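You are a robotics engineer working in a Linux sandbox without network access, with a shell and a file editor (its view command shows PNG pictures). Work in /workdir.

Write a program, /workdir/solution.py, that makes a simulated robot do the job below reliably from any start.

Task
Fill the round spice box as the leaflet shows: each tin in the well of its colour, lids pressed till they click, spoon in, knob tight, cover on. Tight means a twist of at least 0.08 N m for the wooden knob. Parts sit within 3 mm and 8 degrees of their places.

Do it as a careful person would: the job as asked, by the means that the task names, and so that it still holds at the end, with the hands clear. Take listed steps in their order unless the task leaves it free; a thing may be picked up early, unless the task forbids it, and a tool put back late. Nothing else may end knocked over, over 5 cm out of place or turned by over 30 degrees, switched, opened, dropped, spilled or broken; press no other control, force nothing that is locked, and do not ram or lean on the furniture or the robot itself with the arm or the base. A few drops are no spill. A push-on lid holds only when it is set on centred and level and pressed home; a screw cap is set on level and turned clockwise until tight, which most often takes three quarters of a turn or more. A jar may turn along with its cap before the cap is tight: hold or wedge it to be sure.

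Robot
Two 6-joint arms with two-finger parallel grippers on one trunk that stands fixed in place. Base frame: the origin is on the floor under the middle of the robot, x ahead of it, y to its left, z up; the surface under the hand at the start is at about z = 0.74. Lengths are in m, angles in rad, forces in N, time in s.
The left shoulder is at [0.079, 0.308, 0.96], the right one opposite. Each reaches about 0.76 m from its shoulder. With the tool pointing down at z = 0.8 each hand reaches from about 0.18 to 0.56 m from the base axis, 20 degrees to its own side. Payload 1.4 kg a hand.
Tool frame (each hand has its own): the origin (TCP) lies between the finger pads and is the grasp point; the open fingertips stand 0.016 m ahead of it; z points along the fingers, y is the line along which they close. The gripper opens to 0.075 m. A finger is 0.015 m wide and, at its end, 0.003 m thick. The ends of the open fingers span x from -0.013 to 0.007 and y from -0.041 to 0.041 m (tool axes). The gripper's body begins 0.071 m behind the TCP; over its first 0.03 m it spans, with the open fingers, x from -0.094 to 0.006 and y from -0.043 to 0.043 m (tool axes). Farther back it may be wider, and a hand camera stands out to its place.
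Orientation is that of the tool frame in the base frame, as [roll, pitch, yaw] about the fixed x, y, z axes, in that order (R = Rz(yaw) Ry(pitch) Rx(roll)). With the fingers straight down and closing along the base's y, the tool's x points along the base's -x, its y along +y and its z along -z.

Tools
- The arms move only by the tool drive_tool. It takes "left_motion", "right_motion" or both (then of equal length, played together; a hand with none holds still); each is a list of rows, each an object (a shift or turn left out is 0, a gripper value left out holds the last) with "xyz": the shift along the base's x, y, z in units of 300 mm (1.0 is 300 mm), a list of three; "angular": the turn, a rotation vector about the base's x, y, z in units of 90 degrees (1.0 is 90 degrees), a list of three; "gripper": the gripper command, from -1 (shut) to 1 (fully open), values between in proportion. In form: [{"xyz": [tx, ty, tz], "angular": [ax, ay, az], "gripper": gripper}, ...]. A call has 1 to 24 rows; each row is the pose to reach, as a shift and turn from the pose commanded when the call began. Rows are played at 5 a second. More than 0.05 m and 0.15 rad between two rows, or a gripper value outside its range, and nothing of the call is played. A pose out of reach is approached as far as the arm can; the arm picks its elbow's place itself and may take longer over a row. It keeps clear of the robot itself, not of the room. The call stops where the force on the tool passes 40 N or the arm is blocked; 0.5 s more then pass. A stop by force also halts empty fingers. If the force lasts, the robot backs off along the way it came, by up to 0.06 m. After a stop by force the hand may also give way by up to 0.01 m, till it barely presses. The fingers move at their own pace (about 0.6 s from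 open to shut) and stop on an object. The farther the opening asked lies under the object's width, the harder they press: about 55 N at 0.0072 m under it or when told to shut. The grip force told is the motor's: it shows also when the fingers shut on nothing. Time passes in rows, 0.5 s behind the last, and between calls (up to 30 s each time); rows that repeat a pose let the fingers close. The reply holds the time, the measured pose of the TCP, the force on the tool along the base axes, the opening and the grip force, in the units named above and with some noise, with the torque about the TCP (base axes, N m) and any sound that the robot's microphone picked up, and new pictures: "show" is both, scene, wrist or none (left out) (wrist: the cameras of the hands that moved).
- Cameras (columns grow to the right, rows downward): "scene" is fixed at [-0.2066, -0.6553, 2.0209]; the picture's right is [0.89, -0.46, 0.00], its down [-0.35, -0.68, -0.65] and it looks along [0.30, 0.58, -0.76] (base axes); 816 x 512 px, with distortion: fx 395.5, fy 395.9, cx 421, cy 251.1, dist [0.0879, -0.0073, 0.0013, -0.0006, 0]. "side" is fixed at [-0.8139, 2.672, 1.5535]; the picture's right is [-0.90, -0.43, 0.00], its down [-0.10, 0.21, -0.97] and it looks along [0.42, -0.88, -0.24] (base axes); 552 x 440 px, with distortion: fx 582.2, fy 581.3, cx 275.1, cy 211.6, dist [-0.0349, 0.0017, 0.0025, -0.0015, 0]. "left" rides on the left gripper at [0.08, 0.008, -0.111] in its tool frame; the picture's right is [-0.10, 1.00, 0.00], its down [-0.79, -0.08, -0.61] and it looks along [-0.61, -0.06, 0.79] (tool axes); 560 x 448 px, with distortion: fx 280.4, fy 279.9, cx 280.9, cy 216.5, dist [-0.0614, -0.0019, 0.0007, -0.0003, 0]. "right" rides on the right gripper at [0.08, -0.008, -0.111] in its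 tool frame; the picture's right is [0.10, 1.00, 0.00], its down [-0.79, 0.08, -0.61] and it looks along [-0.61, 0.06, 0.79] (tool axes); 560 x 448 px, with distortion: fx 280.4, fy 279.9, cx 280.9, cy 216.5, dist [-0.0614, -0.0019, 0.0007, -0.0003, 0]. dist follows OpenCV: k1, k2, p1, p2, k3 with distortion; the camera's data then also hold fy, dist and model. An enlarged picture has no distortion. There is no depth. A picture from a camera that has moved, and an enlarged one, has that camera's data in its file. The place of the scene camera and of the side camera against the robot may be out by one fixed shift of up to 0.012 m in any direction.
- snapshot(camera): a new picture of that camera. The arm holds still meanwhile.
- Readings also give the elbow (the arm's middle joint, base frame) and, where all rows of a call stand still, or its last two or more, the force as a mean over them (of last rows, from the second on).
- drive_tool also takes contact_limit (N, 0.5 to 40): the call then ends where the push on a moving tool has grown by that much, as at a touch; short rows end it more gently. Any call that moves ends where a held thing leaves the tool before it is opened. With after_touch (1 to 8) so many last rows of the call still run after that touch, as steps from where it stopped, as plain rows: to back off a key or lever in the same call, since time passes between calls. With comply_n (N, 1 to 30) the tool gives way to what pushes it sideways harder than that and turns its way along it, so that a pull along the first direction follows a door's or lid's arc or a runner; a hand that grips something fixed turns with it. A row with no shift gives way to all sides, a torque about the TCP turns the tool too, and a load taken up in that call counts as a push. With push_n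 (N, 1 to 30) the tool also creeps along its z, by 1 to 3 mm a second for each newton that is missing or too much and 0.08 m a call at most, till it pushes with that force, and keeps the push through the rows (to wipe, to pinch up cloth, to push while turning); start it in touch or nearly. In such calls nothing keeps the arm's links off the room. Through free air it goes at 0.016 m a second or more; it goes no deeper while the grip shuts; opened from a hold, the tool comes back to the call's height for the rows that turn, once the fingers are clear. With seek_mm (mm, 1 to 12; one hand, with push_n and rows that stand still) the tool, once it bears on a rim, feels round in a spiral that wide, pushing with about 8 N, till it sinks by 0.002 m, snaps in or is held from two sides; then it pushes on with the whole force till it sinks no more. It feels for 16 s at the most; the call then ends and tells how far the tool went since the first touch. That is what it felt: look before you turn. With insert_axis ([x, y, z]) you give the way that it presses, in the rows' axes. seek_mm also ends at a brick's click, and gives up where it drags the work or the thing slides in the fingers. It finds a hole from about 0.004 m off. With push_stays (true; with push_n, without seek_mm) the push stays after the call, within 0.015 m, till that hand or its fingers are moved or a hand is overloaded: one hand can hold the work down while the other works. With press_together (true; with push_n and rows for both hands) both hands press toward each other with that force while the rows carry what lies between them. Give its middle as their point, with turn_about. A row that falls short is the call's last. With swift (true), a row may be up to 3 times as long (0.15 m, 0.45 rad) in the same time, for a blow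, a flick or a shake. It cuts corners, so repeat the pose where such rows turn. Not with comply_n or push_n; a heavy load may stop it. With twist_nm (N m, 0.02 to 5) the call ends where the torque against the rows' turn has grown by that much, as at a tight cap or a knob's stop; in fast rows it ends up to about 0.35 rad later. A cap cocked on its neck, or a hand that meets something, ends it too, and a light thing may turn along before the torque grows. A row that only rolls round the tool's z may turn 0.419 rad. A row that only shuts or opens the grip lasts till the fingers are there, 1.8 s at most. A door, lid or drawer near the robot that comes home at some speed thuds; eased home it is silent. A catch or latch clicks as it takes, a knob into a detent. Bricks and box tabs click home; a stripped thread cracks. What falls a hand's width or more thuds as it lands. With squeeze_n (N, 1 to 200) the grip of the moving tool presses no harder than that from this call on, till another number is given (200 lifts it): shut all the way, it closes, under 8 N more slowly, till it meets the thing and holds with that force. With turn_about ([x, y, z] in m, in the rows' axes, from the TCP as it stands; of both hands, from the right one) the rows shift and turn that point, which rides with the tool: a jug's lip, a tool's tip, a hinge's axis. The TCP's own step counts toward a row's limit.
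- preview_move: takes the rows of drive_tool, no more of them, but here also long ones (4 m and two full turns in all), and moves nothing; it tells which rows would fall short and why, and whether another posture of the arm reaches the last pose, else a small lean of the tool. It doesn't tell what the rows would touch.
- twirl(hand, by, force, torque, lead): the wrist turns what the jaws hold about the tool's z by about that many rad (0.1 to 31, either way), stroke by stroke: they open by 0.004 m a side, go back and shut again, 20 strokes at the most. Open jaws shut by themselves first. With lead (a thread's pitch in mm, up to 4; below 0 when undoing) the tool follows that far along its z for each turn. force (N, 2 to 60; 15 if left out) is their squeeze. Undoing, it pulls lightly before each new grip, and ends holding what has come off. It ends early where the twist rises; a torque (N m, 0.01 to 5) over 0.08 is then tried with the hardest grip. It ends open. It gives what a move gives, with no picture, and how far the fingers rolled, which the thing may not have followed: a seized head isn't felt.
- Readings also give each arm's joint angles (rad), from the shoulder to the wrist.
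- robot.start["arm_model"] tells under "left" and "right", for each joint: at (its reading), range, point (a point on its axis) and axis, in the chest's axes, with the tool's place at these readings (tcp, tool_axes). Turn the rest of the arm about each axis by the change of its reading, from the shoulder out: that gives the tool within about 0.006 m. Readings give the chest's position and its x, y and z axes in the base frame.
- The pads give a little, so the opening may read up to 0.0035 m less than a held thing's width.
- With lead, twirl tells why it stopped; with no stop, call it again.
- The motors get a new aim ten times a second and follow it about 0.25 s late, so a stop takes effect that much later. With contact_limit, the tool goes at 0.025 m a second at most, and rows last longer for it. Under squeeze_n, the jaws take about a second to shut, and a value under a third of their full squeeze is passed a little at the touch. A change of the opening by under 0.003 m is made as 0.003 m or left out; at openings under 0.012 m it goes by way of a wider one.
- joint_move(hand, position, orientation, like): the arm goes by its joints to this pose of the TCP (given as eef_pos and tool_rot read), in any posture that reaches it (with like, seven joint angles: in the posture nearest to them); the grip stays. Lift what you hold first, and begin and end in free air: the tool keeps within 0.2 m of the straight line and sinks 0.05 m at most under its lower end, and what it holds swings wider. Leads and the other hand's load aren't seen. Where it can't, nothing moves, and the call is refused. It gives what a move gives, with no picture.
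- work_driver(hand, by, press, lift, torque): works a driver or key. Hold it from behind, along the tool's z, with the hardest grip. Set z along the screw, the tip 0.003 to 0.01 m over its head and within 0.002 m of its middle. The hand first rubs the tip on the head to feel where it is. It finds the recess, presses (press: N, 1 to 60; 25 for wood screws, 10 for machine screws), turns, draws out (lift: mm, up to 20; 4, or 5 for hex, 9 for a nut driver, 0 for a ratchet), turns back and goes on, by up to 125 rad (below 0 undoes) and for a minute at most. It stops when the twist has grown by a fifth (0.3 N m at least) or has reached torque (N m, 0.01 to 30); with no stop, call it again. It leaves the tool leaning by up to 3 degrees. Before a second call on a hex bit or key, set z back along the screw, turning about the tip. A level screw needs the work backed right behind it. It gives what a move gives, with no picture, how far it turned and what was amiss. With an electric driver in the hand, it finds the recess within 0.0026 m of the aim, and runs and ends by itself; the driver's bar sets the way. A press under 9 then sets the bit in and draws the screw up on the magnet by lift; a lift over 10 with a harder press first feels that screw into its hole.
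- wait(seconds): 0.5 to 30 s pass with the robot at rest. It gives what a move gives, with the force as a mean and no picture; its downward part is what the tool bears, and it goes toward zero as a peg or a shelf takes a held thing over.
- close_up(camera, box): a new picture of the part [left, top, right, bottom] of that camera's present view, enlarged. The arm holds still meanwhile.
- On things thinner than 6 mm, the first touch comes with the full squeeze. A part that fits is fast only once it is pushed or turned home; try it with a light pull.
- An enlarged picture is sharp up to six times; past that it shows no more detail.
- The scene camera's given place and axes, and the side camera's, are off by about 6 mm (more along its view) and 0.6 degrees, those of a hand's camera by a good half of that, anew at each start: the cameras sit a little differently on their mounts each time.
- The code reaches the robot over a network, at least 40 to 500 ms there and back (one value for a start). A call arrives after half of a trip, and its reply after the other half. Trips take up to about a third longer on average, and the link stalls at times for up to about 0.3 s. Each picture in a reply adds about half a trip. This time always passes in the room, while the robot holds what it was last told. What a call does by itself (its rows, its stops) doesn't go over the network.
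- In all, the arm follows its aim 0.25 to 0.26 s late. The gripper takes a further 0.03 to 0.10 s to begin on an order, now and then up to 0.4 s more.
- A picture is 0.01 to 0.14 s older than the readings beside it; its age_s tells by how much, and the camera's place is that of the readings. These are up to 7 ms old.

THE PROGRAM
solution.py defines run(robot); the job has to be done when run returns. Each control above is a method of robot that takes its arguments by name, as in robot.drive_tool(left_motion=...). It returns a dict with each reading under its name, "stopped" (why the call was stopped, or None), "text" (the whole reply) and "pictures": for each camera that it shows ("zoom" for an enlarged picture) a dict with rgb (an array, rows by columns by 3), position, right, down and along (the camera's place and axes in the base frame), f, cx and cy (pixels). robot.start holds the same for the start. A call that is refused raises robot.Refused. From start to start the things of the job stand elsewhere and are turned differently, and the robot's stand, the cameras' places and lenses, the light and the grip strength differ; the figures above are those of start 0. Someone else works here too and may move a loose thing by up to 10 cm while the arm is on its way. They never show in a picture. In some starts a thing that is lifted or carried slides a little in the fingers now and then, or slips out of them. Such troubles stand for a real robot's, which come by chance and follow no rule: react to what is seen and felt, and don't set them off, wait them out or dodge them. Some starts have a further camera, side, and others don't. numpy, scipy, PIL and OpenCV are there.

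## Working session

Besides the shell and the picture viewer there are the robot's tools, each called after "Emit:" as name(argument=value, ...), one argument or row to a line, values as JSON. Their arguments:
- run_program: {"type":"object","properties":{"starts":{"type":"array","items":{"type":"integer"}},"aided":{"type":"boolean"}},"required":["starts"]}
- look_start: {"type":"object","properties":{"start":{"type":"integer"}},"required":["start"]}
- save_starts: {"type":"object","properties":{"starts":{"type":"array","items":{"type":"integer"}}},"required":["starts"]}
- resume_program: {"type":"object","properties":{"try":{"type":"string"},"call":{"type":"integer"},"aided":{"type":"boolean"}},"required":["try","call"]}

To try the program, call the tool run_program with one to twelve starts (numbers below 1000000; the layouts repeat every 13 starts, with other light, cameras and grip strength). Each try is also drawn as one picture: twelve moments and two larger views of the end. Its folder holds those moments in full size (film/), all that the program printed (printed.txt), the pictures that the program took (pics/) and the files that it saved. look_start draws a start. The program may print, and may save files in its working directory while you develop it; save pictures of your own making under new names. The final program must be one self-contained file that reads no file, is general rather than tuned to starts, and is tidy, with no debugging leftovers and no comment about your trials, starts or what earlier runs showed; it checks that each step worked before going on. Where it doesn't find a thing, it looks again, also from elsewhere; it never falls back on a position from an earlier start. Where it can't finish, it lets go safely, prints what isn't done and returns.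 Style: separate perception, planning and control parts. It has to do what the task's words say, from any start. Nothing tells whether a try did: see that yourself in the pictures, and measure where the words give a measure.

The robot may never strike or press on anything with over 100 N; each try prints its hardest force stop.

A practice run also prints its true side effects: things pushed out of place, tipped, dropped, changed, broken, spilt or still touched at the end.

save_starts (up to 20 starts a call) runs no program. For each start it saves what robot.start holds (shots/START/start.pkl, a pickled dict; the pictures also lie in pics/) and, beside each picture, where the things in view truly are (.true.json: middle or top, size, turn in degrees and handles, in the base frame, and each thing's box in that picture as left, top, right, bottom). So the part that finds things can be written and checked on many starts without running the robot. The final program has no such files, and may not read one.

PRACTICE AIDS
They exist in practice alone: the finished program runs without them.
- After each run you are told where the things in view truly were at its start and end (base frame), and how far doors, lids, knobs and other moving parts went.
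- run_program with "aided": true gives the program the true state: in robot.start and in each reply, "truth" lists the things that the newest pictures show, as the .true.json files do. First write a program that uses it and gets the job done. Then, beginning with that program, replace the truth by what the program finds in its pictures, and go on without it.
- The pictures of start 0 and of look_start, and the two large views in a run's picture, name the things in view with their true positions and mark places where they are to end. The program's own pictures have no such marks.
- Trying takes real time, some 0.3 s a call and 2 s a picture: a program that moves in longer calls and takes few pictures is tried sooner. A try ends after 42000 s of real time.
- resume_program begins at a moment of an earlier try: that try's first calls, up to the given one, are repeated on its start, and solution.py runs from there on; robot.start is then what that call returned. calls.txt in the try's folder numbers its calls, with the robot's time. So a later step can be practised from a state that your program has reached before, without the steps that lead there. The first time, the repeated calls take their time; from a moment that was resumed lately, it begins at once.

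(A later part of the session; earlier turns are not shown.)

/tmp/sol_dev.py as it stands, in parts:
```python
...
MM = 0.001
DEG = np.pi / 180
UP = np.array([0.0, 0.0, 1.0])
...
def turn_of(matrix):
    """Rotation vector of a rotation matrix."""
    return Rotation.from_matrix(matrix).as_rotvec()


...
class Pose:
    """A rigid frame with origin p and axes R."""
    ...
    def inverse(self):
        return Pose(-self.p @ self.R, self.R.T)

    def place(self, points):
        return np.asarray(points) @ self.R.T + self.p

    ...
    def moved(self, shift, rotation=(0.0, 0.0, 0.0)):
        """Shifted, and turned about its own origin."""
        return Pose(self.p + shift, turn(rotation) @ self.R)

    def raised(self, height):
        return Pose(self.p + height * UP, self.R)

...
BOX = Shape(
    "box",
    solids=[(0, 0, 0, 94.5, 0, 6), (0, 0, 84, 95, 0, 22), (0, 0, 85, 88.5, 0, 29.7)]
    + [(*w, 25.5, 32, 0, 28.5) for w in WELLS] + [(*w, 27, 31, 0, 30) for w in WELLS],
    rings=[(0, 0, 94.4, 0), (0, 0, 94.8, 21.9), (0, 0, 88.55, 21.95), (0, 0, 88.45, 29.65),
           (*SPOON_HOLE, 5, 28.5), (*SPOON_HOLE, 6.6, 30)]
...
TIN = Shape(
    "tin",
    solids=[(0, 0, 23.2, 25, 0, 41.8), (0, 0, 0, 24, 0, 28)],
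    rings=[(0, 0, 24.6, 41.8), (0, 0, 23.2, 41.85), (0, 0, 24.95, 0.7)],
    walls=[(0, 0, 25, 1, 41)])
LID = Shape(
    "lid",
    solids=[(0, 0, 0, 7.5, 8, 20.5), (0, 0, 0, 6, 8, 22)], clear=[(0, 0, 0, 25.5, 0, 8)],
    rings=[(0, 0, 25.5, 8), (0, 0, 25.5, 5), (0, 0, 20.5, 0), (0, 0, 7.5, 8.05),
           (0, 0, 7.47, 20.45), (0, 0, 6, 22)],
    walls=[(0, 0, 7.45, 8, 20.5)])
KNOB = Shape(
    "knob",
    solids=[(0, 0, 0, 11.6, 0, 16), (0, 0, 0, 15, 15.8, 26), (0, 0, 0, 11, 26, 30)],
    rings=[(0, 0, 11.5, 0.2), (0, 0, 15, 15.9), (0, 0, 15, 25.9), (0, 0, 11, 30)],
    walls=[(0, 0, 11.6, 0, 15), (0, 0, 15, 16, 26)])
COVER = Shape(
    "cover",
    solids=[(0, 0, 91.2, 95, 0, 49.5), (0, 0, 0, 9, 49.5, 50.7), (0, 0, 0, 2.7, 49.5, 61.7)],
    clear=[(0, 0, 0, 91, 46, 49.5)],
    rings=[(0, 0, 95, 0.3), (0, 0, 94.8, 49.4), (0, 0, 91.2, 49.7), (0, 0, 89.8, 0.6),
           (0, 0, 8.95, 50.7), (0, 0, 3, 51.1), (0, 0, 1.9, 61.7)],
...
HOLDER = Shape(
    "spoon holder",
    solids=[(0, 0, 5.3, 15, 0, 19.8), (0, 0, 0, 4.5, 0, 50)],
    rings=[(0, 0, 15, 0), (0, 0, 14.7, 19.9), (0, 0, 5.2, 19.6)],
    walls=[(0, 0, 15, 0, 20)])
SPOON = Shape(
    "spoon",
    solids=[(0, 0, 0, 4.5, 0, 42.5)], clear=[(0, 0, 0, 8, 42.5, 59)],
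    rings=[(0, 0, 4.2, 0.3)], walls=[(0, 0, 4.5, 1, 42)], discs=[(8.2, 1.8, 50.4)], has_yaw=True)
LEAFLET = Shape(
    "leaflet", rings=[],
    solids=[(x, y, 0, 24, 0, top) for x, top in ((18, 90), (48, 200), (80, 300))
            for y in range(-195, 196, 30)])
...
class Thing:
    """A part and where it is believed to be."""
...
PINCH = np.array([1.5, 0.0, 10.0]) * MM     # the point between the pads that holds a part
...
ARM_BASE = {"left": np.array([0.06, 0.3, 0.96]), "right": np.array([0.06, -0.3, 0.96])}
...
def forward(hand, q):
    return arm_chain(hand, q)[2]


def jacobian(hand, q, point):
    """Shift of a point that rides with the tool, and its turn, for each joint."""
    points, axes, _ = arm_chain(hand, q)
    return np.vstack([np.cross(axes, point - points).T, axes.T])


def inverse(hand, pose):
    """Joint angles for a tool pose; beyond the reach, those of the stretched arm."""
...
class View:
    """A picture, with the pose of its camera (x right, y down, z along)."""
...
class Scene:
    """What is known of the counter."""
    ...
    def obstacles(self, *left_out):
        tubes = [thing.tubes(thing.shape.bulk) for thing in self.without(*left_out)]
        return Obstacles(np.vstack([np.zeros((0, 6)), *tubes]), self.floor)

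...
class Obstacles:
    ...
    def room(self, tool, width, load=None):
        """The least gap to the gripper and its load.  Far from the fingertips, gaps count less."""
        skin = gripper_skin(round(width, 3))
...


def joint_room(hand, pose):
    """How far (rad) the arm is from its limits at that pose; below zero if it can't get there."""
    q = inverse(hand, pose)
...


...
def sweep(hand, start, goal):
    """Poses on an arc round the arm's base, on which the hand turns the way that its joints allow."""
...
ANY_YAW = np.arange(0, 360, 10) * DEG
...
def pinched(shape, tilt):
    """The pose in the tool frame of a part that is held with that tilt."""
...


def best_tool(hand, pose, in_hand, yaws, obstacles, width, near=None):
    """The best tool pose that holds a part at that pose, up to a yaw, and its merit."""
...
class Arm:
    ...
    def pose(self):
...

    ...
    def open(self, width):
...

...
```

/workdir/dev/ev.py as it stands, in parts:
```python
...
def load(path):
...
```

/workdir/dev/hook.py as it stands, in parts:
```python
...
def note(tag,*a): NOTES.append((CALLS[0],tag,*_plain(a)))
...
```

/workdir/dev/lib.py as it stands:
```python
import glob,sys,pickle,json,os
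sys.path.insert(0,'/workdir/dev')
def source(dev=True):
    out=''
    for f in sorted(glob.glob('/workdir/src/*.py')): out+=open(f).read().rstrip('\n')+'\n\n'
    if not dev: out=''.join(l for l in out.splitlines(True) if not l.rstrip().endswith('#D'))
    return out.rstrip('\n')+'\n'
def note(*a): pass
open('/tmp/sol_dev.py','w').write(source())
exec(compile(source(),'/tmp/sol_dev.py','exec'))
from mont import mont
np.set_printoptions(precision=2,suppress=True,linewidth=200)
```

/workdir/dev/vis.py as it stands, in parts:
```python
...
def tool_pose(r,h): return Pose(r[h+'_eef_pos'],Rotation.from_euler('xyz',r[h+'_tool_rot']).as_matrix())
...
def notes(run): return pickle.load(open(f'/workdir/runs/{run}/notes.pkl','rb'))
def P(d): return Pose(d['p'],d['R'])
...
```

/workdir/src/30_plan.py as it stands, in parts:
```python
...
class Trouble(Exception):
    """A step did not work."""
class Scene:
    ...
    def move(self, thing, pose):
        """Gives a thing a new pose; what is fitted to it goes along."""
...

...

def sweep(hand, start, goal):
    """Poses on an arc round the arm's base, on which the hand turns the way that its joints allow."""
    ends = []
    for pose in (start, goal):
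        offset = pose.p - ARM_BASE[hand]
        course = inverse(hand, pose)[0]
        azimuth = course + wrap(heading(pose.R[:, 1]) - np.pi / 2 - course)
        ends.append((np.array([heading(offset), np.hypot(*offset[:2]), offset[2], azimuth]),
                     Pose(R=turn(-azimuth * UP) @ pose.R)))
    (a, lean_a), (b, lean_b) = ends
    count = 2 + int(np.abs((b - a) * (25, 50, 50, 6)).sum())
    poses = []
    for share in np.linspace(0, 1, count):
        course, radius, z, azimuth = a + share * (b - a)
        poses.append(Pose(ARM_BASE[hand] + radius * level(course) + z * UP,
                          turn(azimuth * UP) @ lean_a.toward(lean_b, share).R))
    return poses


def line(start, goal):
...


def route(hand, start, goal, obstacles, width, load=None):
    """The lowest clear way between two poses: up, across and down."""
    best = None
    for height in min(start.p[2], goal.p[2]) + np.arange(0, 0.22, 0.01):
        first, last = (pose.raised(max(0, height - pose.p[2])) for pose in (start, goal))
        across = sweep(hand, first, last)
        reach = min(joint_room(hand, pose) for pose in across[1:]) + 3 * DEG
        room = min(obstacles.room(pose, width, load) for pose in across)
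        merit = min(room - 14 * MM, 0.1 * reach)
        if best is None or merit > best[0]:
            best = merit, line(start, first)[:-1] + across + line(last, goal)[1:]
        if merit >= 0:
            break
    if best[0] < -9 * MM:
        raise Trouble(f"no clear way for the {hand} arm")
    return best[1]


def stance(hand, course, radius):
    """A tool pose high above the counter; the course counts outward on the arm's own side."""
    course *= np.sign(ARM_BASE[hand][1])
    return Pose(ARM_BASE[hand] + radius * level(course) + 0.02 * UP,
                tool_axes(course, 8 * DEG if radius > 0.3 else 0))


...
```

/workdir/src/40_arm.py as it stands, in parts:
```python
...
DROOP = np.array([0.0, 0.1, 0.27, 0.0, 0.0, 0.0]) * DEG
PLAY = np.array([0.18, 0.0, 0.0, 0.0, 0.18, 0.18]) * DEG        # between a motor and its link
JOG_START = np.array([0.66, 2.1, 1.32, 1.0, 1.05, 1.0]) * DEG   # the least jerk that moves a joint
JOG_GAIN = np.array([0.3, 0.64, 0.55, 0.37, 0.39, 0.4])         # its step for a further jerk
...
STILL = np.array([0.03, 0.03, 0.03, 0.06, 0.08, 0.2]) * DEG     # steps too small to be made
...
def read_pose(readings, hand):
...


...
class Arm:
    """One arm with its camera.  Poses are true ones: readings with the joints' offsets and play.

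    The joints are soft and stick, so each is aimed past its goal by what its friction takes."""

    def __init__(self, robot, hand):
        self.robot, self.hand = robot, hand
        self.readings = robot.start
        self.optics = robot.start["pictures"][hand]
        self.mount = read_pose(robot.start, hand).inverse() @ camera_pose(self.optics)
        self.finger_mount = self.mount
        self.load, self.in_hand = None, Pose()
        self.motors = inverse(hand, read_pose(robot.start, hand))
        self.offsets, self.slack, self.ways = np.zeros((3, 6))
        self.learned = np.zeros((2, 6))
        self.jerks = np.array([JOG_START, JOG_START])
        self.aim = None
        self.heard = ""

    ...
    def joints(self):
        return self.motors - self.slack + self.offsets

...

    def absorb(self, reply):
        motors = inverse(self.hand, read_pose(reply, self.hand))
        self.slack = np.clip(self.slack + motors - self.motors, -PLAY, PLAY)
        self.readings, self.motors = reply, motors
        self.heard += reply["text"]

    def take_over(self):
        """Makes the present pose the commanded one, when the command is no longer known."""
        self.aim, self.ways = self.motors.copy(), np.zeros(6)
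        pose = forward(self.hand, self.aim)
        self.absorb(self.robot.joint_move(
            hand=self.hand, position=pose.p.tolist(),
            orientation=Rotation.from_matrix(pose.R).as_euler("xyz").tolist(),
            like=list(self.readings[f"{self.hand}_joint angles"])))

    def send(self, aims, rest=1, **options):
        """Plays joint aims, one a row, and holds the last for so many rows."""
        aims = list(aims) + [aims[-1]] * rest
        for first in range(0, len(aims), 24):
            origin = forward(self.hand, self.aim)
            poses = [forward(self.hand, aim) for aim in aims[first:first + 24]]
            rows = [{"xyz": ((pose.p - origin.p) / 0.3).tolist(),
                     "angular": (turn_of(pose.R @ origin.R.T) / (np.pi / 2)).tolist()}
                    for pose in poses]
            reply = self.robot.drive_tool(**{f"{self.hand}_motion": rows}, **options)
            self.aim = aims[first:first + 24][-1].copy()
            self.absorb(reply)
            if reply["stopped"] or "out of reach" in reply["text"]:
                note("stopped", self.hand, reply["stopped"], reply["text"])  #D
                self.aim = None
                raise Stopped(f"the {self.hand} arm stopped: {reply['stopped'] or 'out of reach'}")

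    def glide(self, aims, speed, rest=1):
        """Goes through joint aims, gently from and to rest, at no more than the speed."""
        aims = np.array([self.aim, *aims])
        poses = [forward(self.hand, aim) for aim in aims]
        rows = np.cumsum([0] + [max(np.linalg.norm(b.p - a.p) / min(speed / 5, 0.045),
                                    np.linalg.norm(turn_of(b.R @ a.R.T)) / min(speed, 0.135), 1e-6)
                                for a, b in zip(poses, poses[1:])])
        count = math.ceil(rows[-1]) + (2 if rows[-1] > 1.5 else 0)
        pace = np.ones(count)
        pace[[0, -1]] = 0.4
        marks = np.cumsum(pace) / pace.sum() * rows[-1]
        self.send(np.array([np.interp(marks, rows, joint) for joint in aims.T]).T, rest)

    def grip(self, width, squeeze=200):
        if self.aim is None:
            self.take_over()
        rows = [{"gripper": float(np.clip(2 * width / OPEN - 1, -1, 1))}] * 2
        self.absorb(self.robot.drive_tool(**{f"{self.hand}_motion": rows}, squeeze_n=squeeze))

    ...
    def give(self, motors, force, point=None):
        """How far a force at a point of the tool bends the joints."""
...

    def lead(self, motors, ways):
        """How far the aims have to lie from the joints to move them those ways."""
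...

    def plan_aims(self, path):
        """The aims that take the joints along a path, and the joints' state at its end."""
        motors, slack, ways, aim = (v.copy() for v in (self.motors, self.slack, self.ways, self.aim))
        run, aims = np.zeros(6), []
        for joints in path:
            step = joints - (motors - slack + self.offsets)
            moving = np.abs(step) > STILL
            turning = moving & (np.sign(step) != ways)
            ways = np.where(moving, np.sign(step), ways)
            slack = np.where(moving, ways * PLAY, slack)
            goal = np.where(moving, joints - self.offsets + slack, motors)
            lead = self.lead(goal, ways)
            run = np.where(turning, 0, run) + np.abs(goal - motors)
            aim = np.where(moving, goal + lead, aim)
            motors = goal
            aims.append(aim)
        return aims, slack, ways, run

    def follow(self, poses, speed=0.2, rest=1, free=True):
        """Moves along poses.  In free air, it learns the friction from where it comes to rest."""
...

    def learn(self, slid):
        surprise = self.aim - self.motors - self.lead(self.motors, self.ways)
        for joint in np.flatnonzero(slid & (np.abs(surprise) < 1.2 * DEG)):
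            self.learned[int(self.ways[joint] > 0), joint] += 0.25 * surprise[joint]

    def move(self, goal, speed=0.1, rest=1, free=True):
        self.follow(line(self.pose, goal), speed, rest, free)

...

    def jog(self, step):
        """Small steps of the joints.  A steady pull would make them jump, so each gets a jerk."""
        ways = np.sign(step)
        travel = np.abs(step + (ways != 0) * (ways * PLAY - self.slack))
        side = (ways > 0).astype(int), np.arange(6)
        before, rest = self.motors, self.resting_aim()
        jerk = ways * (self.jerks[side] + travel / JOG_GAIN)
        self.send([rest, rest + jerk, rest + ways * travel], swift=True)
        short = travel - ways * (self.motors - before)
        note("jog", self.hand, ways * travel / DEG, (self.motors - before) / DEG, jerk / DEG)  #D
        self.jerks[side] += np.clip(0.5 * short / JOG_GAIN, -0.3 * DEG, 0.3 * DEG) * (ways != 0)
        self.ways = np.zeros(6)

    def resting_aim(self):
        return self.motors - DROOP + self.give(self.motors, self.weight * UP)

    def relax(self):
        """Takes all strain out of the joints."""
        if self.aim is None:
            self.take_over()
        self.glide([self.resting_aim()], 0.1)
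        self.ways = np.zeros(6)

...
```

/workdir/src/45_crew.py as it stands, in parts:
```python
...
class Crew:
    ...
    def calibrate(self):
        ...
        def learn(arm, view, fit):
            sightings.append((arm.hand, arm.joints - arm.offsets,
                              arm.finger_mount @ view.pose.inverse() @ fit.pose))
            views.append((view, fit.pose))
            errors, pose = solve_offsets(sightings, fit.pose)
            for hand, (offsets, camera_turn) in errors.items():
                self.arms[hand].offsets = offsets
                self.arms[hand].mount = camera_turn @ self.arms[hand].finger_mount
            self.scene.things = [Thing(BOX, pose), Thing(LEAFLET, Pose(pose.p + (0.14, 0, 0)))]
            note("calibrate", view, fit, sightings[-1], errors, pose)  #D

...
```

View /workdir/v/a.png

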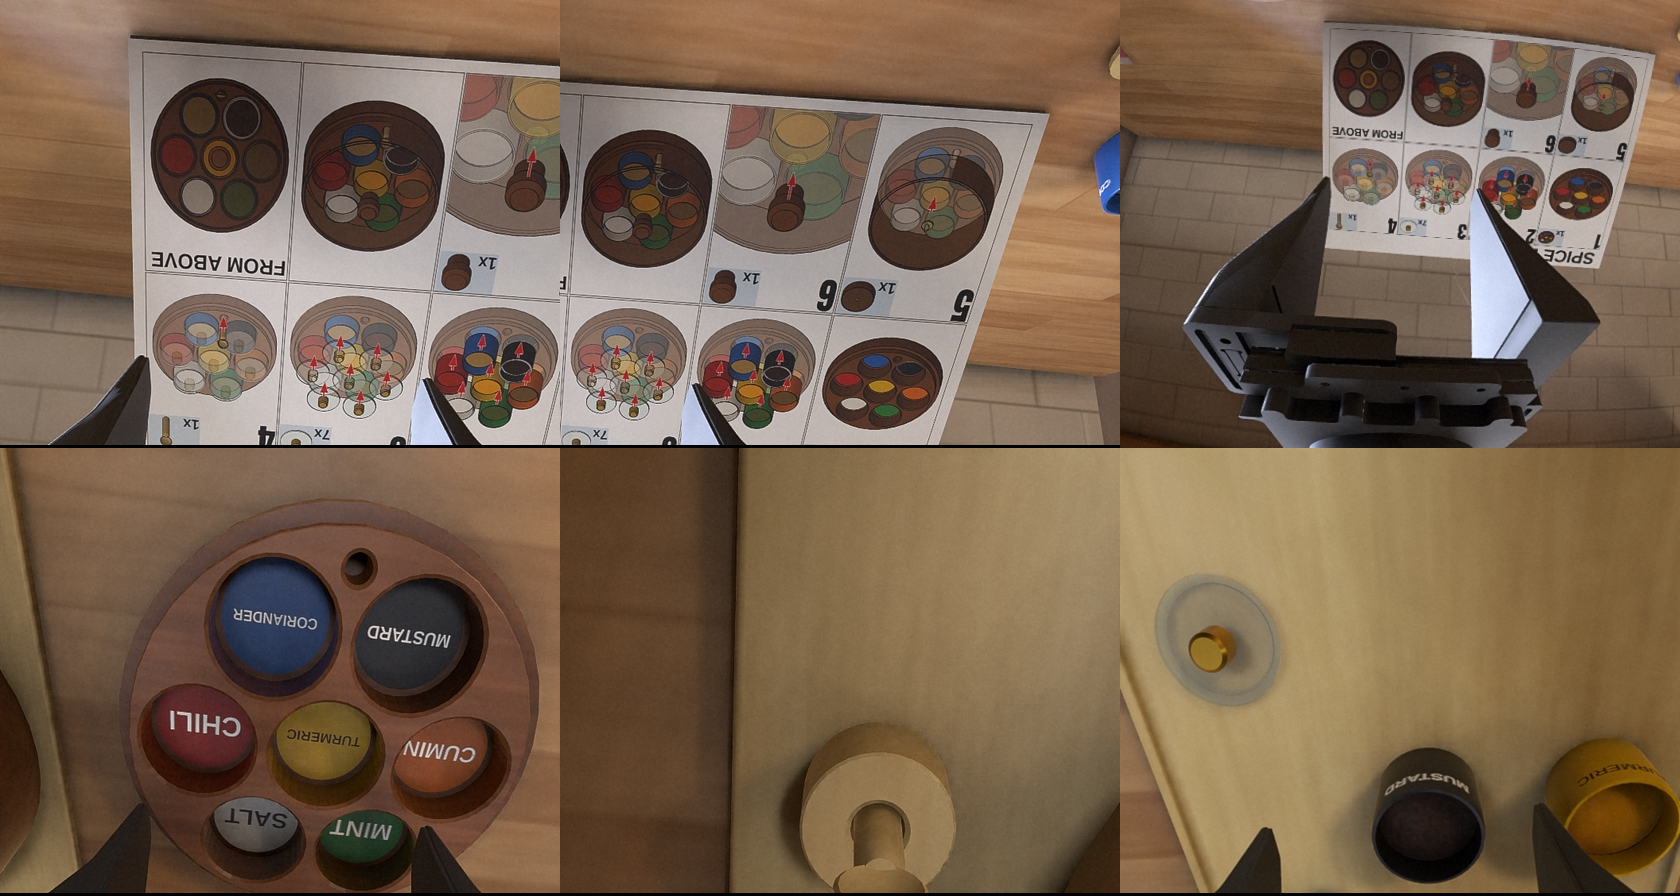

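View /workdir/v/b.png

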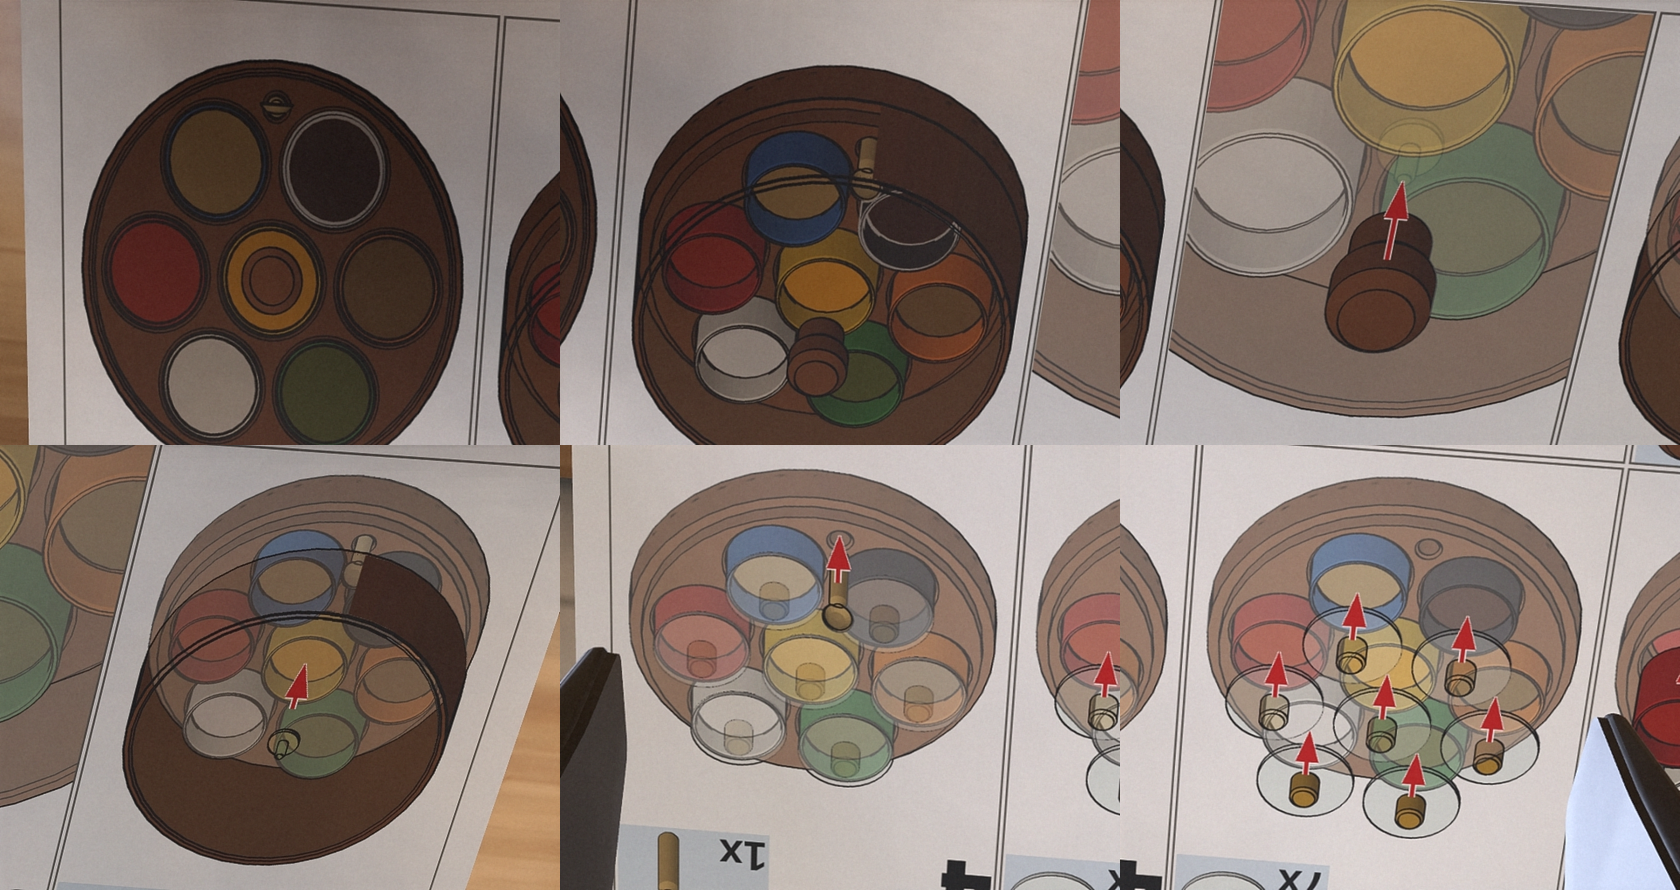

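```bash
cd /workdir && cat >> dev/vis.py <<'E'
SH={s.name:s for s in (BOX,TIN,LID,KNOB,COVER,HOLDER,SPOON,LEAFLET)}
def TH(d): return Thing(SH[d['shape']],P(d),d['name'],d['colour'])
E
cat > /tmp/t.py <<'E'
import sys; sys.path.insert(0,'/workdir/dev')
from vis import *
N=notes('013_start0')
sc=Scene(); sc.things=[TH(d) for d in [n for n in N if n[1]=='scene'][-1][2]]
for t in sc.things: print(t, t.pose.p/MM)
t=[t for t in sc.things if t.name=='cumin'][0]
ob=sc.obstacles(t); ob.floor=t.pose.p[2]
m,g=best_tool('left',t.pose,pinched(TIN,40*DEG),ANY_YAW,ob,0.066)
print(m,g.p,inverse('left',g)/DEG,joint_room('left',g)/DEG)
r=[n for n in N if n[1]=='call' and n[2]=='drive_tool'][-1][4]
st=tool_pose(r,'left'); goal=g.raised(0.03); ob=sc.obstacles()
for h in min(st.p[2],goal.p[2])+np.arange(0,0.22,0.02):
    a,b=(p.raised(max(0,h-p.p[2])) for p in (st,goal)); ac=sweep('left',a,b)
    print('%.3f'%h,np.array([joint_room('left',p)/DEG for p in ac[::4]]).round(),np.array([ob.room(p,0.066)/MM for p in ac[::4]]).round())
E
python /tmp/t.py; python dev/log.py 013_start0 85 146 follow,call | cut -c1-220 | grep -v "^[0-9]* close_up" | head -70
```

```text
box [455.    -9.59 740.  ]
leaflet [633.   -23.59 740.  ]
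cover [ 479.38 -244.49  746.78]
mint [263.52 -64.91 739.4 ]
lid [ 328.07 -320.72  746.43]
spoon holder [ 441.88 -380.65  744.33]
coriander [632.41 301.97 740.53]
chili [292.24 617.91 743.02]
lid [381.96 143.26 740.63]
lid [286.55 241.28 745.21]
lid [540.02 274.72 745.03]
lid [ 367.86 -539.4   739.71]
knob [ 278.05 -458.13  738.59]
mustard [461.   334.58 741.71]
lid [382.54 251.6  742.46]
turmeric [459.11 418.56 741.57]
lid [558.5  422.37 742.13]
salt [434.64 550.6  739.96]
cumin [631.41 583.17 735.75]
13.593541062173934 [0.63 0.58 0.78] [25.27 70.16 46.98 23.29 -4.31 -2.57] 16.216998732479606
0.808 [12. 12. 13. 13. 13. 14. 14. 14. 14. 14.] [ 30.  21.  -8. -15. -17.  14.  19.  49.  16.  13.]
0.828 [10. 10. 10. 10. 11. 11. 11. 12. 12. 12.] [ 40.  21.  -8. -15. -17.  28.  28.  64.  35.  33.]
0.848 [5. 5. 5. 6. 6. 7. 7. 8. 8. 8.] [ 57.  21.  -8. -15. -16.  35.  48.  72.  55.  53.]
0.868 [-2. -2. -2. -1. -0.  0.  1.  2.  3.  3.] [ 57.  21.   6.  -5. -16.  35.  68.  81.  75.  73.]
0.888 [-17. -17. -17. -17. -17. -14. -10.  -8.  -6.  -5.] [ 57.  27.  16.   2. -16.  35.  88.  88.  93.  93.]
0.908 [-17. -17. -17. -17. -17. -17. -17. -17. -17. -17.] [ 57.  39.  23.   2. -16.  37. 108. 108. 113. 113.]
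0.928 [-17. -17. -17. -17. -17. -17. -17. -17. -17. -17.] [ 64.  50.  24.   2. -14.  39. 128. 128. 133. 133.]
0.948 [-17. -17. -17. -17. -17. -17. -17. -17. -17. -17.] [ 76.  53.  24.   2. -11.  39. 148. 148. 153. 153.]
0.968 [-17. -17. -17. -17. -17. -17. -17. -17. -17. -17.] [ 88.  53.  24.  10.  -2.  39. 168. 168. 173. 171.]
0.988 [-17. -17. -17. -17. -17. -17. -17. -17. -17. -17.] [ 99.  67.  37.  18.   6.  44. 187. 187. 193. 189.]
1.008 [-17. -17. -17. -17. -17. -17. -17. -17. -17. -17.] [220. 160.  55.  31.  14.  51. 207. 207. 213. 209.]
86 drive_tool t 142.9 []
87 drive_tool t 145.4 []
87 follow l [-0.4   0.43  0.19 -0.02 -0.26 -0.4 ] [-1  1  1 -1 -1 -1] [-1.4 -3.  -3.8]
89 drive_tool t 148.3 []
89 follow l [-0.2   0.05  0.01  0.01 -0.04  0.22] [ 1  1  1 -1 -1  1] [ 0.1 -1.2 -0.4]
90 drive_tool t 150.2 []
91 drive_tool t 152.5 []
91 follow l [-0.    0.16  0.04 -0.3  -0.26 -0.  ] [ 1 -1 -1  1 -1  1] [ 0.3  0.9 -1.1]
92 drive_tool t 156.8 []
92 follow l [-0.5  -0.25  0.7  -0.36  0.35  0.1 ] [-1  1  1 -1  1  1] [-4.4 -3.3 -1. ]
94 drive_tool t 159.4 []
94 follow l [-0.12  0.05  0.3  -0.29 -0.02 -0.1 ] [ 1  1  1 -1 -1  1] [-1.1 -0.6 -1.7]
96 drive_tool t 161.4 []
98 drive_tool t 163.5 []
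100 drive_tool t 165.5 []
102 drive_tool t 167.5 []
104 drive_tool t 169.5 []
106 drive_tool t 171.6 []
108 drive_tool t 173.6 []
110 drive_tool t 175.6 []
111 drive_tool t 177.7 []
111 follow l [-0.   -0.15 -0.16  0.2  -0.   -0.  ] [0 1 0 0 0 0] [ 0.3 -0.2  1.9]
112 drive_tool t 179.6 []
112 follow l [ 0.2  -0.39  0.22  0.05  0.44  0.1 ] [-1  1  1 -1 -1  0] [0.1 0.6 2.2]
113 drive_tool t 180.7 []
114 drive_tool t 182.0 []
115 drive_tool t 184.2 []
115 follow l [ 0.    0.29 -0.48  0.53 -0.   -0.  ] [ 0 -1 -1  1  0  0] [-0.4  0.3 -0.4]
116 drive_tool t 185.6 []
117 drive_tool t 188.2 []
117 follow l [-0.37  1.   -0.04  0.46 -0.25 -0.09] [-1  1  1 -1 -1 -1] [-3.9  2.8 -6.8]
119 drive_tool t 191.4 []
119 follow l [-0.18 -0.53  0.2  -0.32 -0.02 -0.04] [ 1  1  1 -1  1 -1] [-0.3 -2.   3. ]
120 drive_tool t 192.9 []
121 drive_tool t 194.4 []
122 drive_tool t 196.0 []
123 drive_tool t 197.7 []
124 drive_tool t 199.8 []
124 follow l [ 0.    0.19 -0.5   0.31  0.   -0.  ] [ 0 -1 -1  1  0  0] [ 0.7 -1.2  0.7]
125 drive_tool t 202.9 []
125 follow l [ 0.31 -2.76  0.76 -1.17 -0.27 -0.23] [ 1 -1  1 -1 -1 -1] [ 8.  -0.9 21.4]
127 drive_tool t 206.3 []
127 follow l [ 0.22  0.11 -0.78  0.3   0.15  0.22] [-1  1  1 -1  1 -1] [2.6 0.4 2.6]
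129 drive_tool t 208.4 []
131 drive_tool t 210.4 []
133 drive_tool t 212.5 []
135 drive_tool t 214.7 []
137 drive_tool t 216.8 []
139 drive_tool t 218.9 []
141 drive_tool t 221.8 []
141 follow l [ 0.   -0.14  0.25 -0.37 -0.    0.04] [0 1 0 0 0 0] [ 0.7 -0.4  0.2]
142 drive_tool t 223.9 []
142 follow l [-0.06  0.26 -1.31  1.08  0.09 -0.02] [ 1 -1  1 -1  1  0] [ 0.5 -1.2  3.4]
143 drive_tool t 225.0 []
144 drive_tool t 226.3 []
145 drive_tool t 228.4 []
145 follow l [-0.    0.34 -0.28  0.08 -0.    0.01] [ 0 -1 -1  1  0  0] [ 0.1 -0.  -1.7]
146 drive_tool t 230.0 []
```

```bash
cd /workdir && cat > /tmp/t.py <<'E'
import sys; sys.path.insert(0,'/workdir/dev')
from vis import *
N=notes('013_start0')
C={n[0]:n for n in N if n[1]=='call'}
def aims():
    cur={}
    st=pickle.load(open('/workdir/shots/0/start.pkl','rb'))
    for h in ARM_BASE: cur[h]=tool_pose(st,h)
    out={}
    for k in sorted(C):
        n=C[k]
        if n[2]=='joint_move': cur[n[3]['hand']]=Pose(n[3]['position'],Rotation.from_euler('xyz',n[3]['orientation']).as_matrix())
        if n[2]=='drive_tool':
            key=[x for x in n[3] if x.endswith('motion')][0]; h=key[:-7]; o=cur[h]
            ps=[o.moved(np.array(r.get('xyz',[0,0,0]))*0.3,np.array(r.get('angular',[0,0,0]))*np.pi/2) for r in n[3][key]]
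            out[k]=(h,o,ps); cur[h]=ps[-1]
    return out
A=aims()
for k in (124,125,117):
    h,o,ps=A[k]; print(k); print(np.array([np.r_[inverse(h,p)/DEG,p.p/MM] for p in [o]+ps]).round(1)); r=C[k][4]; print('end',(inverse(h,tool_pose(r,h))/DEG).round(1),np.array(r[h+'_joint angles'])/DEG, r[h+'_contact_force'])
print(C[125][4]['text'])
E
python /tmp/t.py
```

```text
124
[[-61.7  39.1  96.5  28.   -2.1  -1.2 266.7 -73.2 789.4]
 [-61.7  38.7  96.2  28.4  -2.1  -1.2 267.2 -74.2 792.6]
 [-61.7  37.9  95.7  29.1  -2.1  -1.2 268.5 -76.5 800.6]
 [-61.7  37.1  95.2  29.9  -2.1  -1.2 269.7 -78.7 808.6]
 [-61.7  36.2  94.6  31.1  -2.1  -1.2 270.  -79.3 816.9]
 [-61.7  35.3  94.   32.6  -2.1  -1.2 269.9 -79.  825.2]
 [-61.7  34.9  93.7  33.2  -2.1  -1.2 269.8 -78.9 828.6]
 [-61.7  34.9  93.7  33.2  -2.1  -1.2 269.8 -78.9 828.6]]
end [-61.6  36.8  94.3  33.   -2.1  -1.1] [61.59 36.73  0.   94.31 32.89 92.07  0.97] [0.1, 0.4, -4.3]
125
[[-61.7  34.9  93.7  33.2  -2.1  -1.2 269.8 -78.9 828.6]
 [-61.7  33.8  92.1  35.9  -2.1  -1.2 270.  -79.2 842.4]
 [-61.2  32.7  88.8  41.2  -2.4  -1.7 273.2 -76.1 863.3]
 [-58.   36.8  85.1  42.7  -3.5  -4.2 298.4 -69.3 850.3]
 [-54.2  39.9  79.9  44.9  -4.3  -7.  330.7 -63.5 850. ]
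 [-50.4  43.2  74.2  47.4  -5.1  -9.7 363.2 -55.  849.6]
 [-46.6  46.8  68.1  50.2  -5.8 -12.5 395.7 -43.8 849.2]
 [-42.8  50.6  61.3  53.4  -6.6 -15.2 427.3 -30.  848.8]
 [-39.2  54.8  53.5  57.2  -7.3 -17.8 457.9 -13.8 848.4]
 [-35.6  59.8  44.2  61.8  -8.  -20.4 487.1   4.5 847.9]
 [-33.   62.4  37.4  64.5  -8.5 -22.2 510.2  17.2 856.6]
 [-33.   61.   40.6  61.5  -8.5 -22.2 512.2  16.  855.2]
 [-33.   61.   40.6  61.5  -8.5 -22.2 512.2  16.  855.2]]
end [-33.   60.2  41.1  61.   -8.2 -21.8] [32.89 60.39  0.   40.79 61.19 98.09 21.77] [2.2, -1.2, 1.4]
117
[[-39.2  52.3  61.8  47.7  -1.4   1.6 458.9 -18.2 834.7]
 [-39.7  51.3  61.9  48.7  -1.4   1.6 454.1 -19.9 841.7]
 [-43.2  48.   69.   45.2  -1.4   0.5 422.4 -34.5 836.6]
 [-47.3  44.5  75.5  42.4  -2.1   0.1 388.8 -46.9 835.9]
 [-51.3  41.2  81.4  40.   -2.2  -0.1 354.4 -57.2 835.2]
 [-55.4  38.   86.9  37.7  -2.2  -0.3 319.3 -64.6 834.5]
 [-59.6  34.9  92.3  35.6  -2.2  -0.6 283.7 -69.  833.8]
 [-62.1  35.1  95.6  33.9  -2.2  -0.6 261.2 -66.8 818.8]
 [-62.1  36.8  96.2  32.6  -2.2  -0.6 259.9 -64.3 804.8]
 [-62.1  36.8  96.2  32.6  -2.2  -0.6 259.9 -64.3 804.8]]
end [-62.2  36.6  95.7  33.6  -2.   -0.1] [62.22 36.5   0.   95.8  33.52 91.9   0.  ] [-0.5, 0.4, 1.6]
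time_s: 202.9
left_eef_pos: [0.5134, 0.0149, 0.86]
left_tool_rot: [3.128, 0.339, 2.967]
left_contact_force: [2.2, -1.2, 1.4]
left_moment: [-0.01, 0.07, -0.07]
left_gripper_width: 0.0486
left_gripper_force: 31.6
left_joint angles: [0.574, 1.054, 0.0, 0.712, 1.068, 1.712, 0.38]
left_elbow: [0.269, 0.164, 1.0911]
right_eef_pos: [0.2167, -0.4567, 0.9789]
right_tool_rot: [-3.141, 0.014, 2.349]
right_contact_force: [-3.6, 4.2, -3.4]
right_moment: [0.04, -0.02, -0.05]
right_gripper_width: 0.0749
right_gripper_force: 0.0
right_joint angles: [-0.787, -0.037, 0.0, 1.864, 1.3, 1.571, 0.005]
right_elbow: [0.0673, -0.3069, 1.2241]
left joints allow a turn about the tool's z of: [2.443, -1.571]
chest position: [-0.0001, -0.0001, 0.96]
chest axes: [[1.0, 0.0, 0.0], [0.0, 1.0, 0.0], [0.0, 0.0, 1.0]]
```

```bash
cd /workdir && python - <<'E'
import re
def sub(f,a,b,n=1):
    s=open(f).read(); assert s.count(a)>=1,(f,a); assert n==0 or s.count(a)==n,(f,a,s.count(a)); open(f,'w').write(s.replace(a,b))
def between(f,a,b,new):
    s=open(f).read(); i=s.index(a); j=s.index(b,i) if b else len(s); open(f,'w').write(s[:i]+new+s[j:])
open('/workdir/dev/ed.py','w').write('''
def sub(f,a,b,n=1):
    f='/workdir/'+f; s=open(f).read(); assert s.count(a)>=1,(f,a); assert n==0 or s.count(a)==n,(f,a,s.count(a)); open(f,'w').write(s.replace(a,b))
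def between(f,a,b,new):
    f='/workdir/'+f; s=open(f).read(); assert s.count(a)==1,(f,a,s.count(a)); i=s.index(a); j=s.index(b,i) if b else len(s); open(f,'w').write(s[:i]+new+s[j:])
''')
f='src/40_arm.py'
sub(f,'PLAY = np.array([0.18, 0.0, 0.0, 0.0, 0.18, 0.18]) * DEG        # between a motor and its link\n','')
sub(f,"readings with the joints' offsets and play.","readings with the joints' offsets.")
sub(f,'self.offsets, self.slack, self.ways = np.zeros((3, 6))','self.offsets, self.ways = np.zeros((2, 6))')
sub(f,'return self.motors - self.slack + self.offsets','return self.motors + self.offsets')
between(f,'    def absorb(self','    def take_over','''    def absorb(self, reply):
        self.readings, self.motors = reply, inverse(self.hand, read_pose(reply, self.hand))
        self.heard += reply["text"]

''')
between(f,'    def glide(self','    def grip(','''    def paced(self, aims, speed):
        """Rows that go through joint aims, gently from and to rest, at no more than the speed."""
        poses = [forward(self.hand, aim) for aim in aims]
        rows = np.cumsum([0] + [max(np.linalg.norm(b.p - a.p) / min(speed / 5, 0.045),
                                    np.linalg.norm(turn_of(b.R @ a.R.T)) / min(speed, 0.135), 1e-6)
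                                for a, b in zip(poses, poses[1:])])
        pace = np.ones(math.ceil(rows[-1]) + (2 if rows[-1] > 1.5 else 0))
        pace[[0, -1]] = 0.4
        marks = np.cumsum(pace) / pace.sum() * rows[-1]
        return list(np.array([np.interp(marks, rows, joint) for joint in np.transpose(aims)]).T)

''')
between(f,'    def plan_aims(self','    def learn(self','''    def follow(self, legs, speed, free=True):
        """Moves along legs of poses.  In free air, it learns the friction from where it ends."""
        if self.aim is None:
            self.take_over()
        motors, ways, aim, run, rows = self.motors, self.ways, self.aim, np.zeros(6), []
        for leg in legs:
            aims = [aim]
            for joints in steadied([inverse(self.hand, pose) for pose in leg[1:]]):
                step = joints - self.offsets - motors
                step *= np.abs(step) > STILL
                run = np.where(step * ways < 0, 0, run) + np.abs(step)
                motors, ways = motors + step, np.where(step, np.sign(step), ways)
                aim = np.where(step, motors + self.lead(motors, ways), aim)
                aims.append(aim)
            rows += self.paced(aims, speed) + [aim]
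        self.send(rows)
        self.ways = ways
        note("follow", self.hand, (self.joints - inverse(self.hand, legs[-1][-1])) / DEG, ways, run / DEG, (self.pose.p - legs[-1][-1].p) / MM)  #D
        if free:
            self.learn(run > 0.6 * DEG)

''')
sub(f,'''    def move(self, goal, speed=0.1, rest=1, free=True):
        self.follow(line(self.pose, goal), speed, rest, free)''','''    def move(self, goal, speed=0.06, free=True):
        self.follow([line(self.pose, goal)], speed, free)''')
sub(f,'''    def send(self, aims, rest=1, **options):
        """Plays joint aims, one a row, and holds the last for so many rows."""
        aims = list(aims) + [aims[-1]] * rest
''','''    def send(self, aims, **options):
        """Plays joint aims, one a row."""
''')
between(f,'    def jog(self','    def resting_aim','''    def jog(self, step):
        """Small steps of the joints.  A steady pull would make them jump, so each gets a jerk."""
        ways = np.sign(step)
        side = (ways > 0).astype(int), np.arange(6)
        before, rest = self.motors, self.resting_aim()
        jerk = ways * self.jerks[side] + step / JOG_GAIN
        self.send([rest, rest + jerk, rest + step, rest + step], swift=True)
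        short = ways * (before + step - self.motors)
        note("jog", self.hand, step / DEG, (self.motors - before) / DEG, jerk / DEG)  #D
        self.jerks[side] += np.clip(0.6 * short / JOG_GAIN, -0.6 * DEG, 0.4 * DEG)
        self.ways = np.zeros(6)

''')
between(f,'    def relax(self',None,'''    def bear(self, force=0.0, point=PINCH):
        """Takes the strain out of the joints, and bears down on a point of the tool with a force."""
        if self.aim is None:
            self.take_over()
        aim = self.resting_aim() + self.give(self.motors, -force * UP, self.pose.place(point))
        self.send(self.paced([self.aim, aim], 0.08) + [aim] * (2 if force else 1))
        self.ways = np.zeros(6)

    def dip(self, drop):
        """Lowers the tool by the shoulder alone, which is a surer way than by several joints."""
        step = drop / -jacobian(self.hand, self.joints, self.pose.p)[2, 1]
        self.follow([[self.pose, forward(self.hand, self.joints + step * np.eye(6)[1])]], 0.03, False)
''')
f='src/30_plan.py'
sub(f,'''def sweep(hand, start, goal):
    """Poses on an arc round the arm's base, on which the hand turns the way that its joints allow."""''','''def sweep(hand, start, goal, tuck=0.0):
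    """Poses on an arc round the arm's base, on which the hand turns the way that its joints allow.
    Midway, the arc is drawn in by the tuck."""''')
sub(f,'count = 2 + int(np.abs((b - a) * (25, 50, 50, 6)).sum())','count = 2 + int(np.abs((b - a) * (25, 50, 50, 6)).sum() + 60 * tuck)')
sub(f,'''        poses.append(Pose(ARM_BASE[hand] + radius''','''        radius -= tuck * np.sin(np.pi * share)
        poses.append(Pose(ARM_BASE[hand] + radius''')
between(f,'def route(','def stance','''def steadied(path):
    """A path of joint angles with the same end, but without the slightest turns back."""
    path = np.array(path)
    for k in range(len(path) - 2, -1, -1):
        path[k] = np.clip(path[k + 1], path[k] - 0.25 * DEG, path[k] + 0.25 * DEG)
    return path


def route(hand, start, goal, obstacles, width, load=None):
    """The lowest clear way between two poses, in legs: up, across and down."""
    best_merit, best = -9 * MM, None
    for rise, tuck in sorted(product(np.arange(0, 0.22, 0.01), (0, 0.05, 0.11)), key=sum):
        height = min(start.p[2], goal.p[2]) + rise
        first, last = (pose.raised(max(0, height - pose.p[2])) for pose in (start, goal))
        across, merit = sweep(hand, first, last, tuck), 0.0
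        for k in np.argsort(np.arange(len(across)) * 0.618 % 1):
            reach = joint_room(hand, across[k]) + 3 * DEG if k else np.inf
            merit = min(merit, 0.1 * reach, obstacles.room(across[k], width, load) - 14 * MM)
            if merit <= best_merit:
                break
        else:
            best_merit, best = merit, (line(start, first), across, line(last, goal))
        if best_merit == 0:
            break
    if best is None:
        raise Trouble(f"no clear way for the {hand} arm")
    return [leg for leg in best if leg is best[1] or abs(leg[0].p[2] - leg[-1].p[2]) > 0]


''')
sub('src/45_crew.py','arm.joints - arm.offsets','arm.motors')
E
cat >> dev/hook.py <<'E'
class _P(_pickle.Pickler):
    def persistent_id(s,o):
        if isinstance(o,Shape): return ('g',[k for k,v in globals().items() if v is o][0])
        if isinstance(o,_Rec): return ('robot',)
        if isinstance(o,type) and globals().get(o.__name__) is o and o.__module__==View.__module__: return ('g',o.__name__)
def checkpoint(job,tag=''):
    for v in job.scene.views:
        v.blurred={}
        for k in ('tone','slopes','warmth','gripper_mask'): v.__dict__.pop(k,None)
    with open(f'ck_{CALLS[0]}.pkl','wb') as f: _P(f).dump(job)
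    note('checkpoint',tag)
def restore(robot,run,call):
    class U(_pickle.Unpickler):
        def persistent_load(s,i): return robot if i[0]=='robot' else globals()[i[1]]
    return U(open(f'/workdir/runs/{run}/ck_{call}.pkl','rb')).load()
E
cat runs/013_start0/calls.txt | sed -n '1,8p;84,92p' | cut -c1-150
```

```text
1 1.1 s joint_move
2 3.8 s drive_tool
3 4.8 s joint_move
4 7.5 s drive_tool
5 7.7 s snapshot
6 12.0 s drive_tool
7 12.2 s close_up
8 14.6 s drive_tool
84 138.9 s close_up
85 140.1 s close_up
86 142.9 s drive_tool
87 145.4 s drive_tool
88 145.6 s close_up
89 148.3 s drive_tool
90 150.2 s drive_tool
91 152.5 s drive_tool
92 156.8 s drive_tool
```

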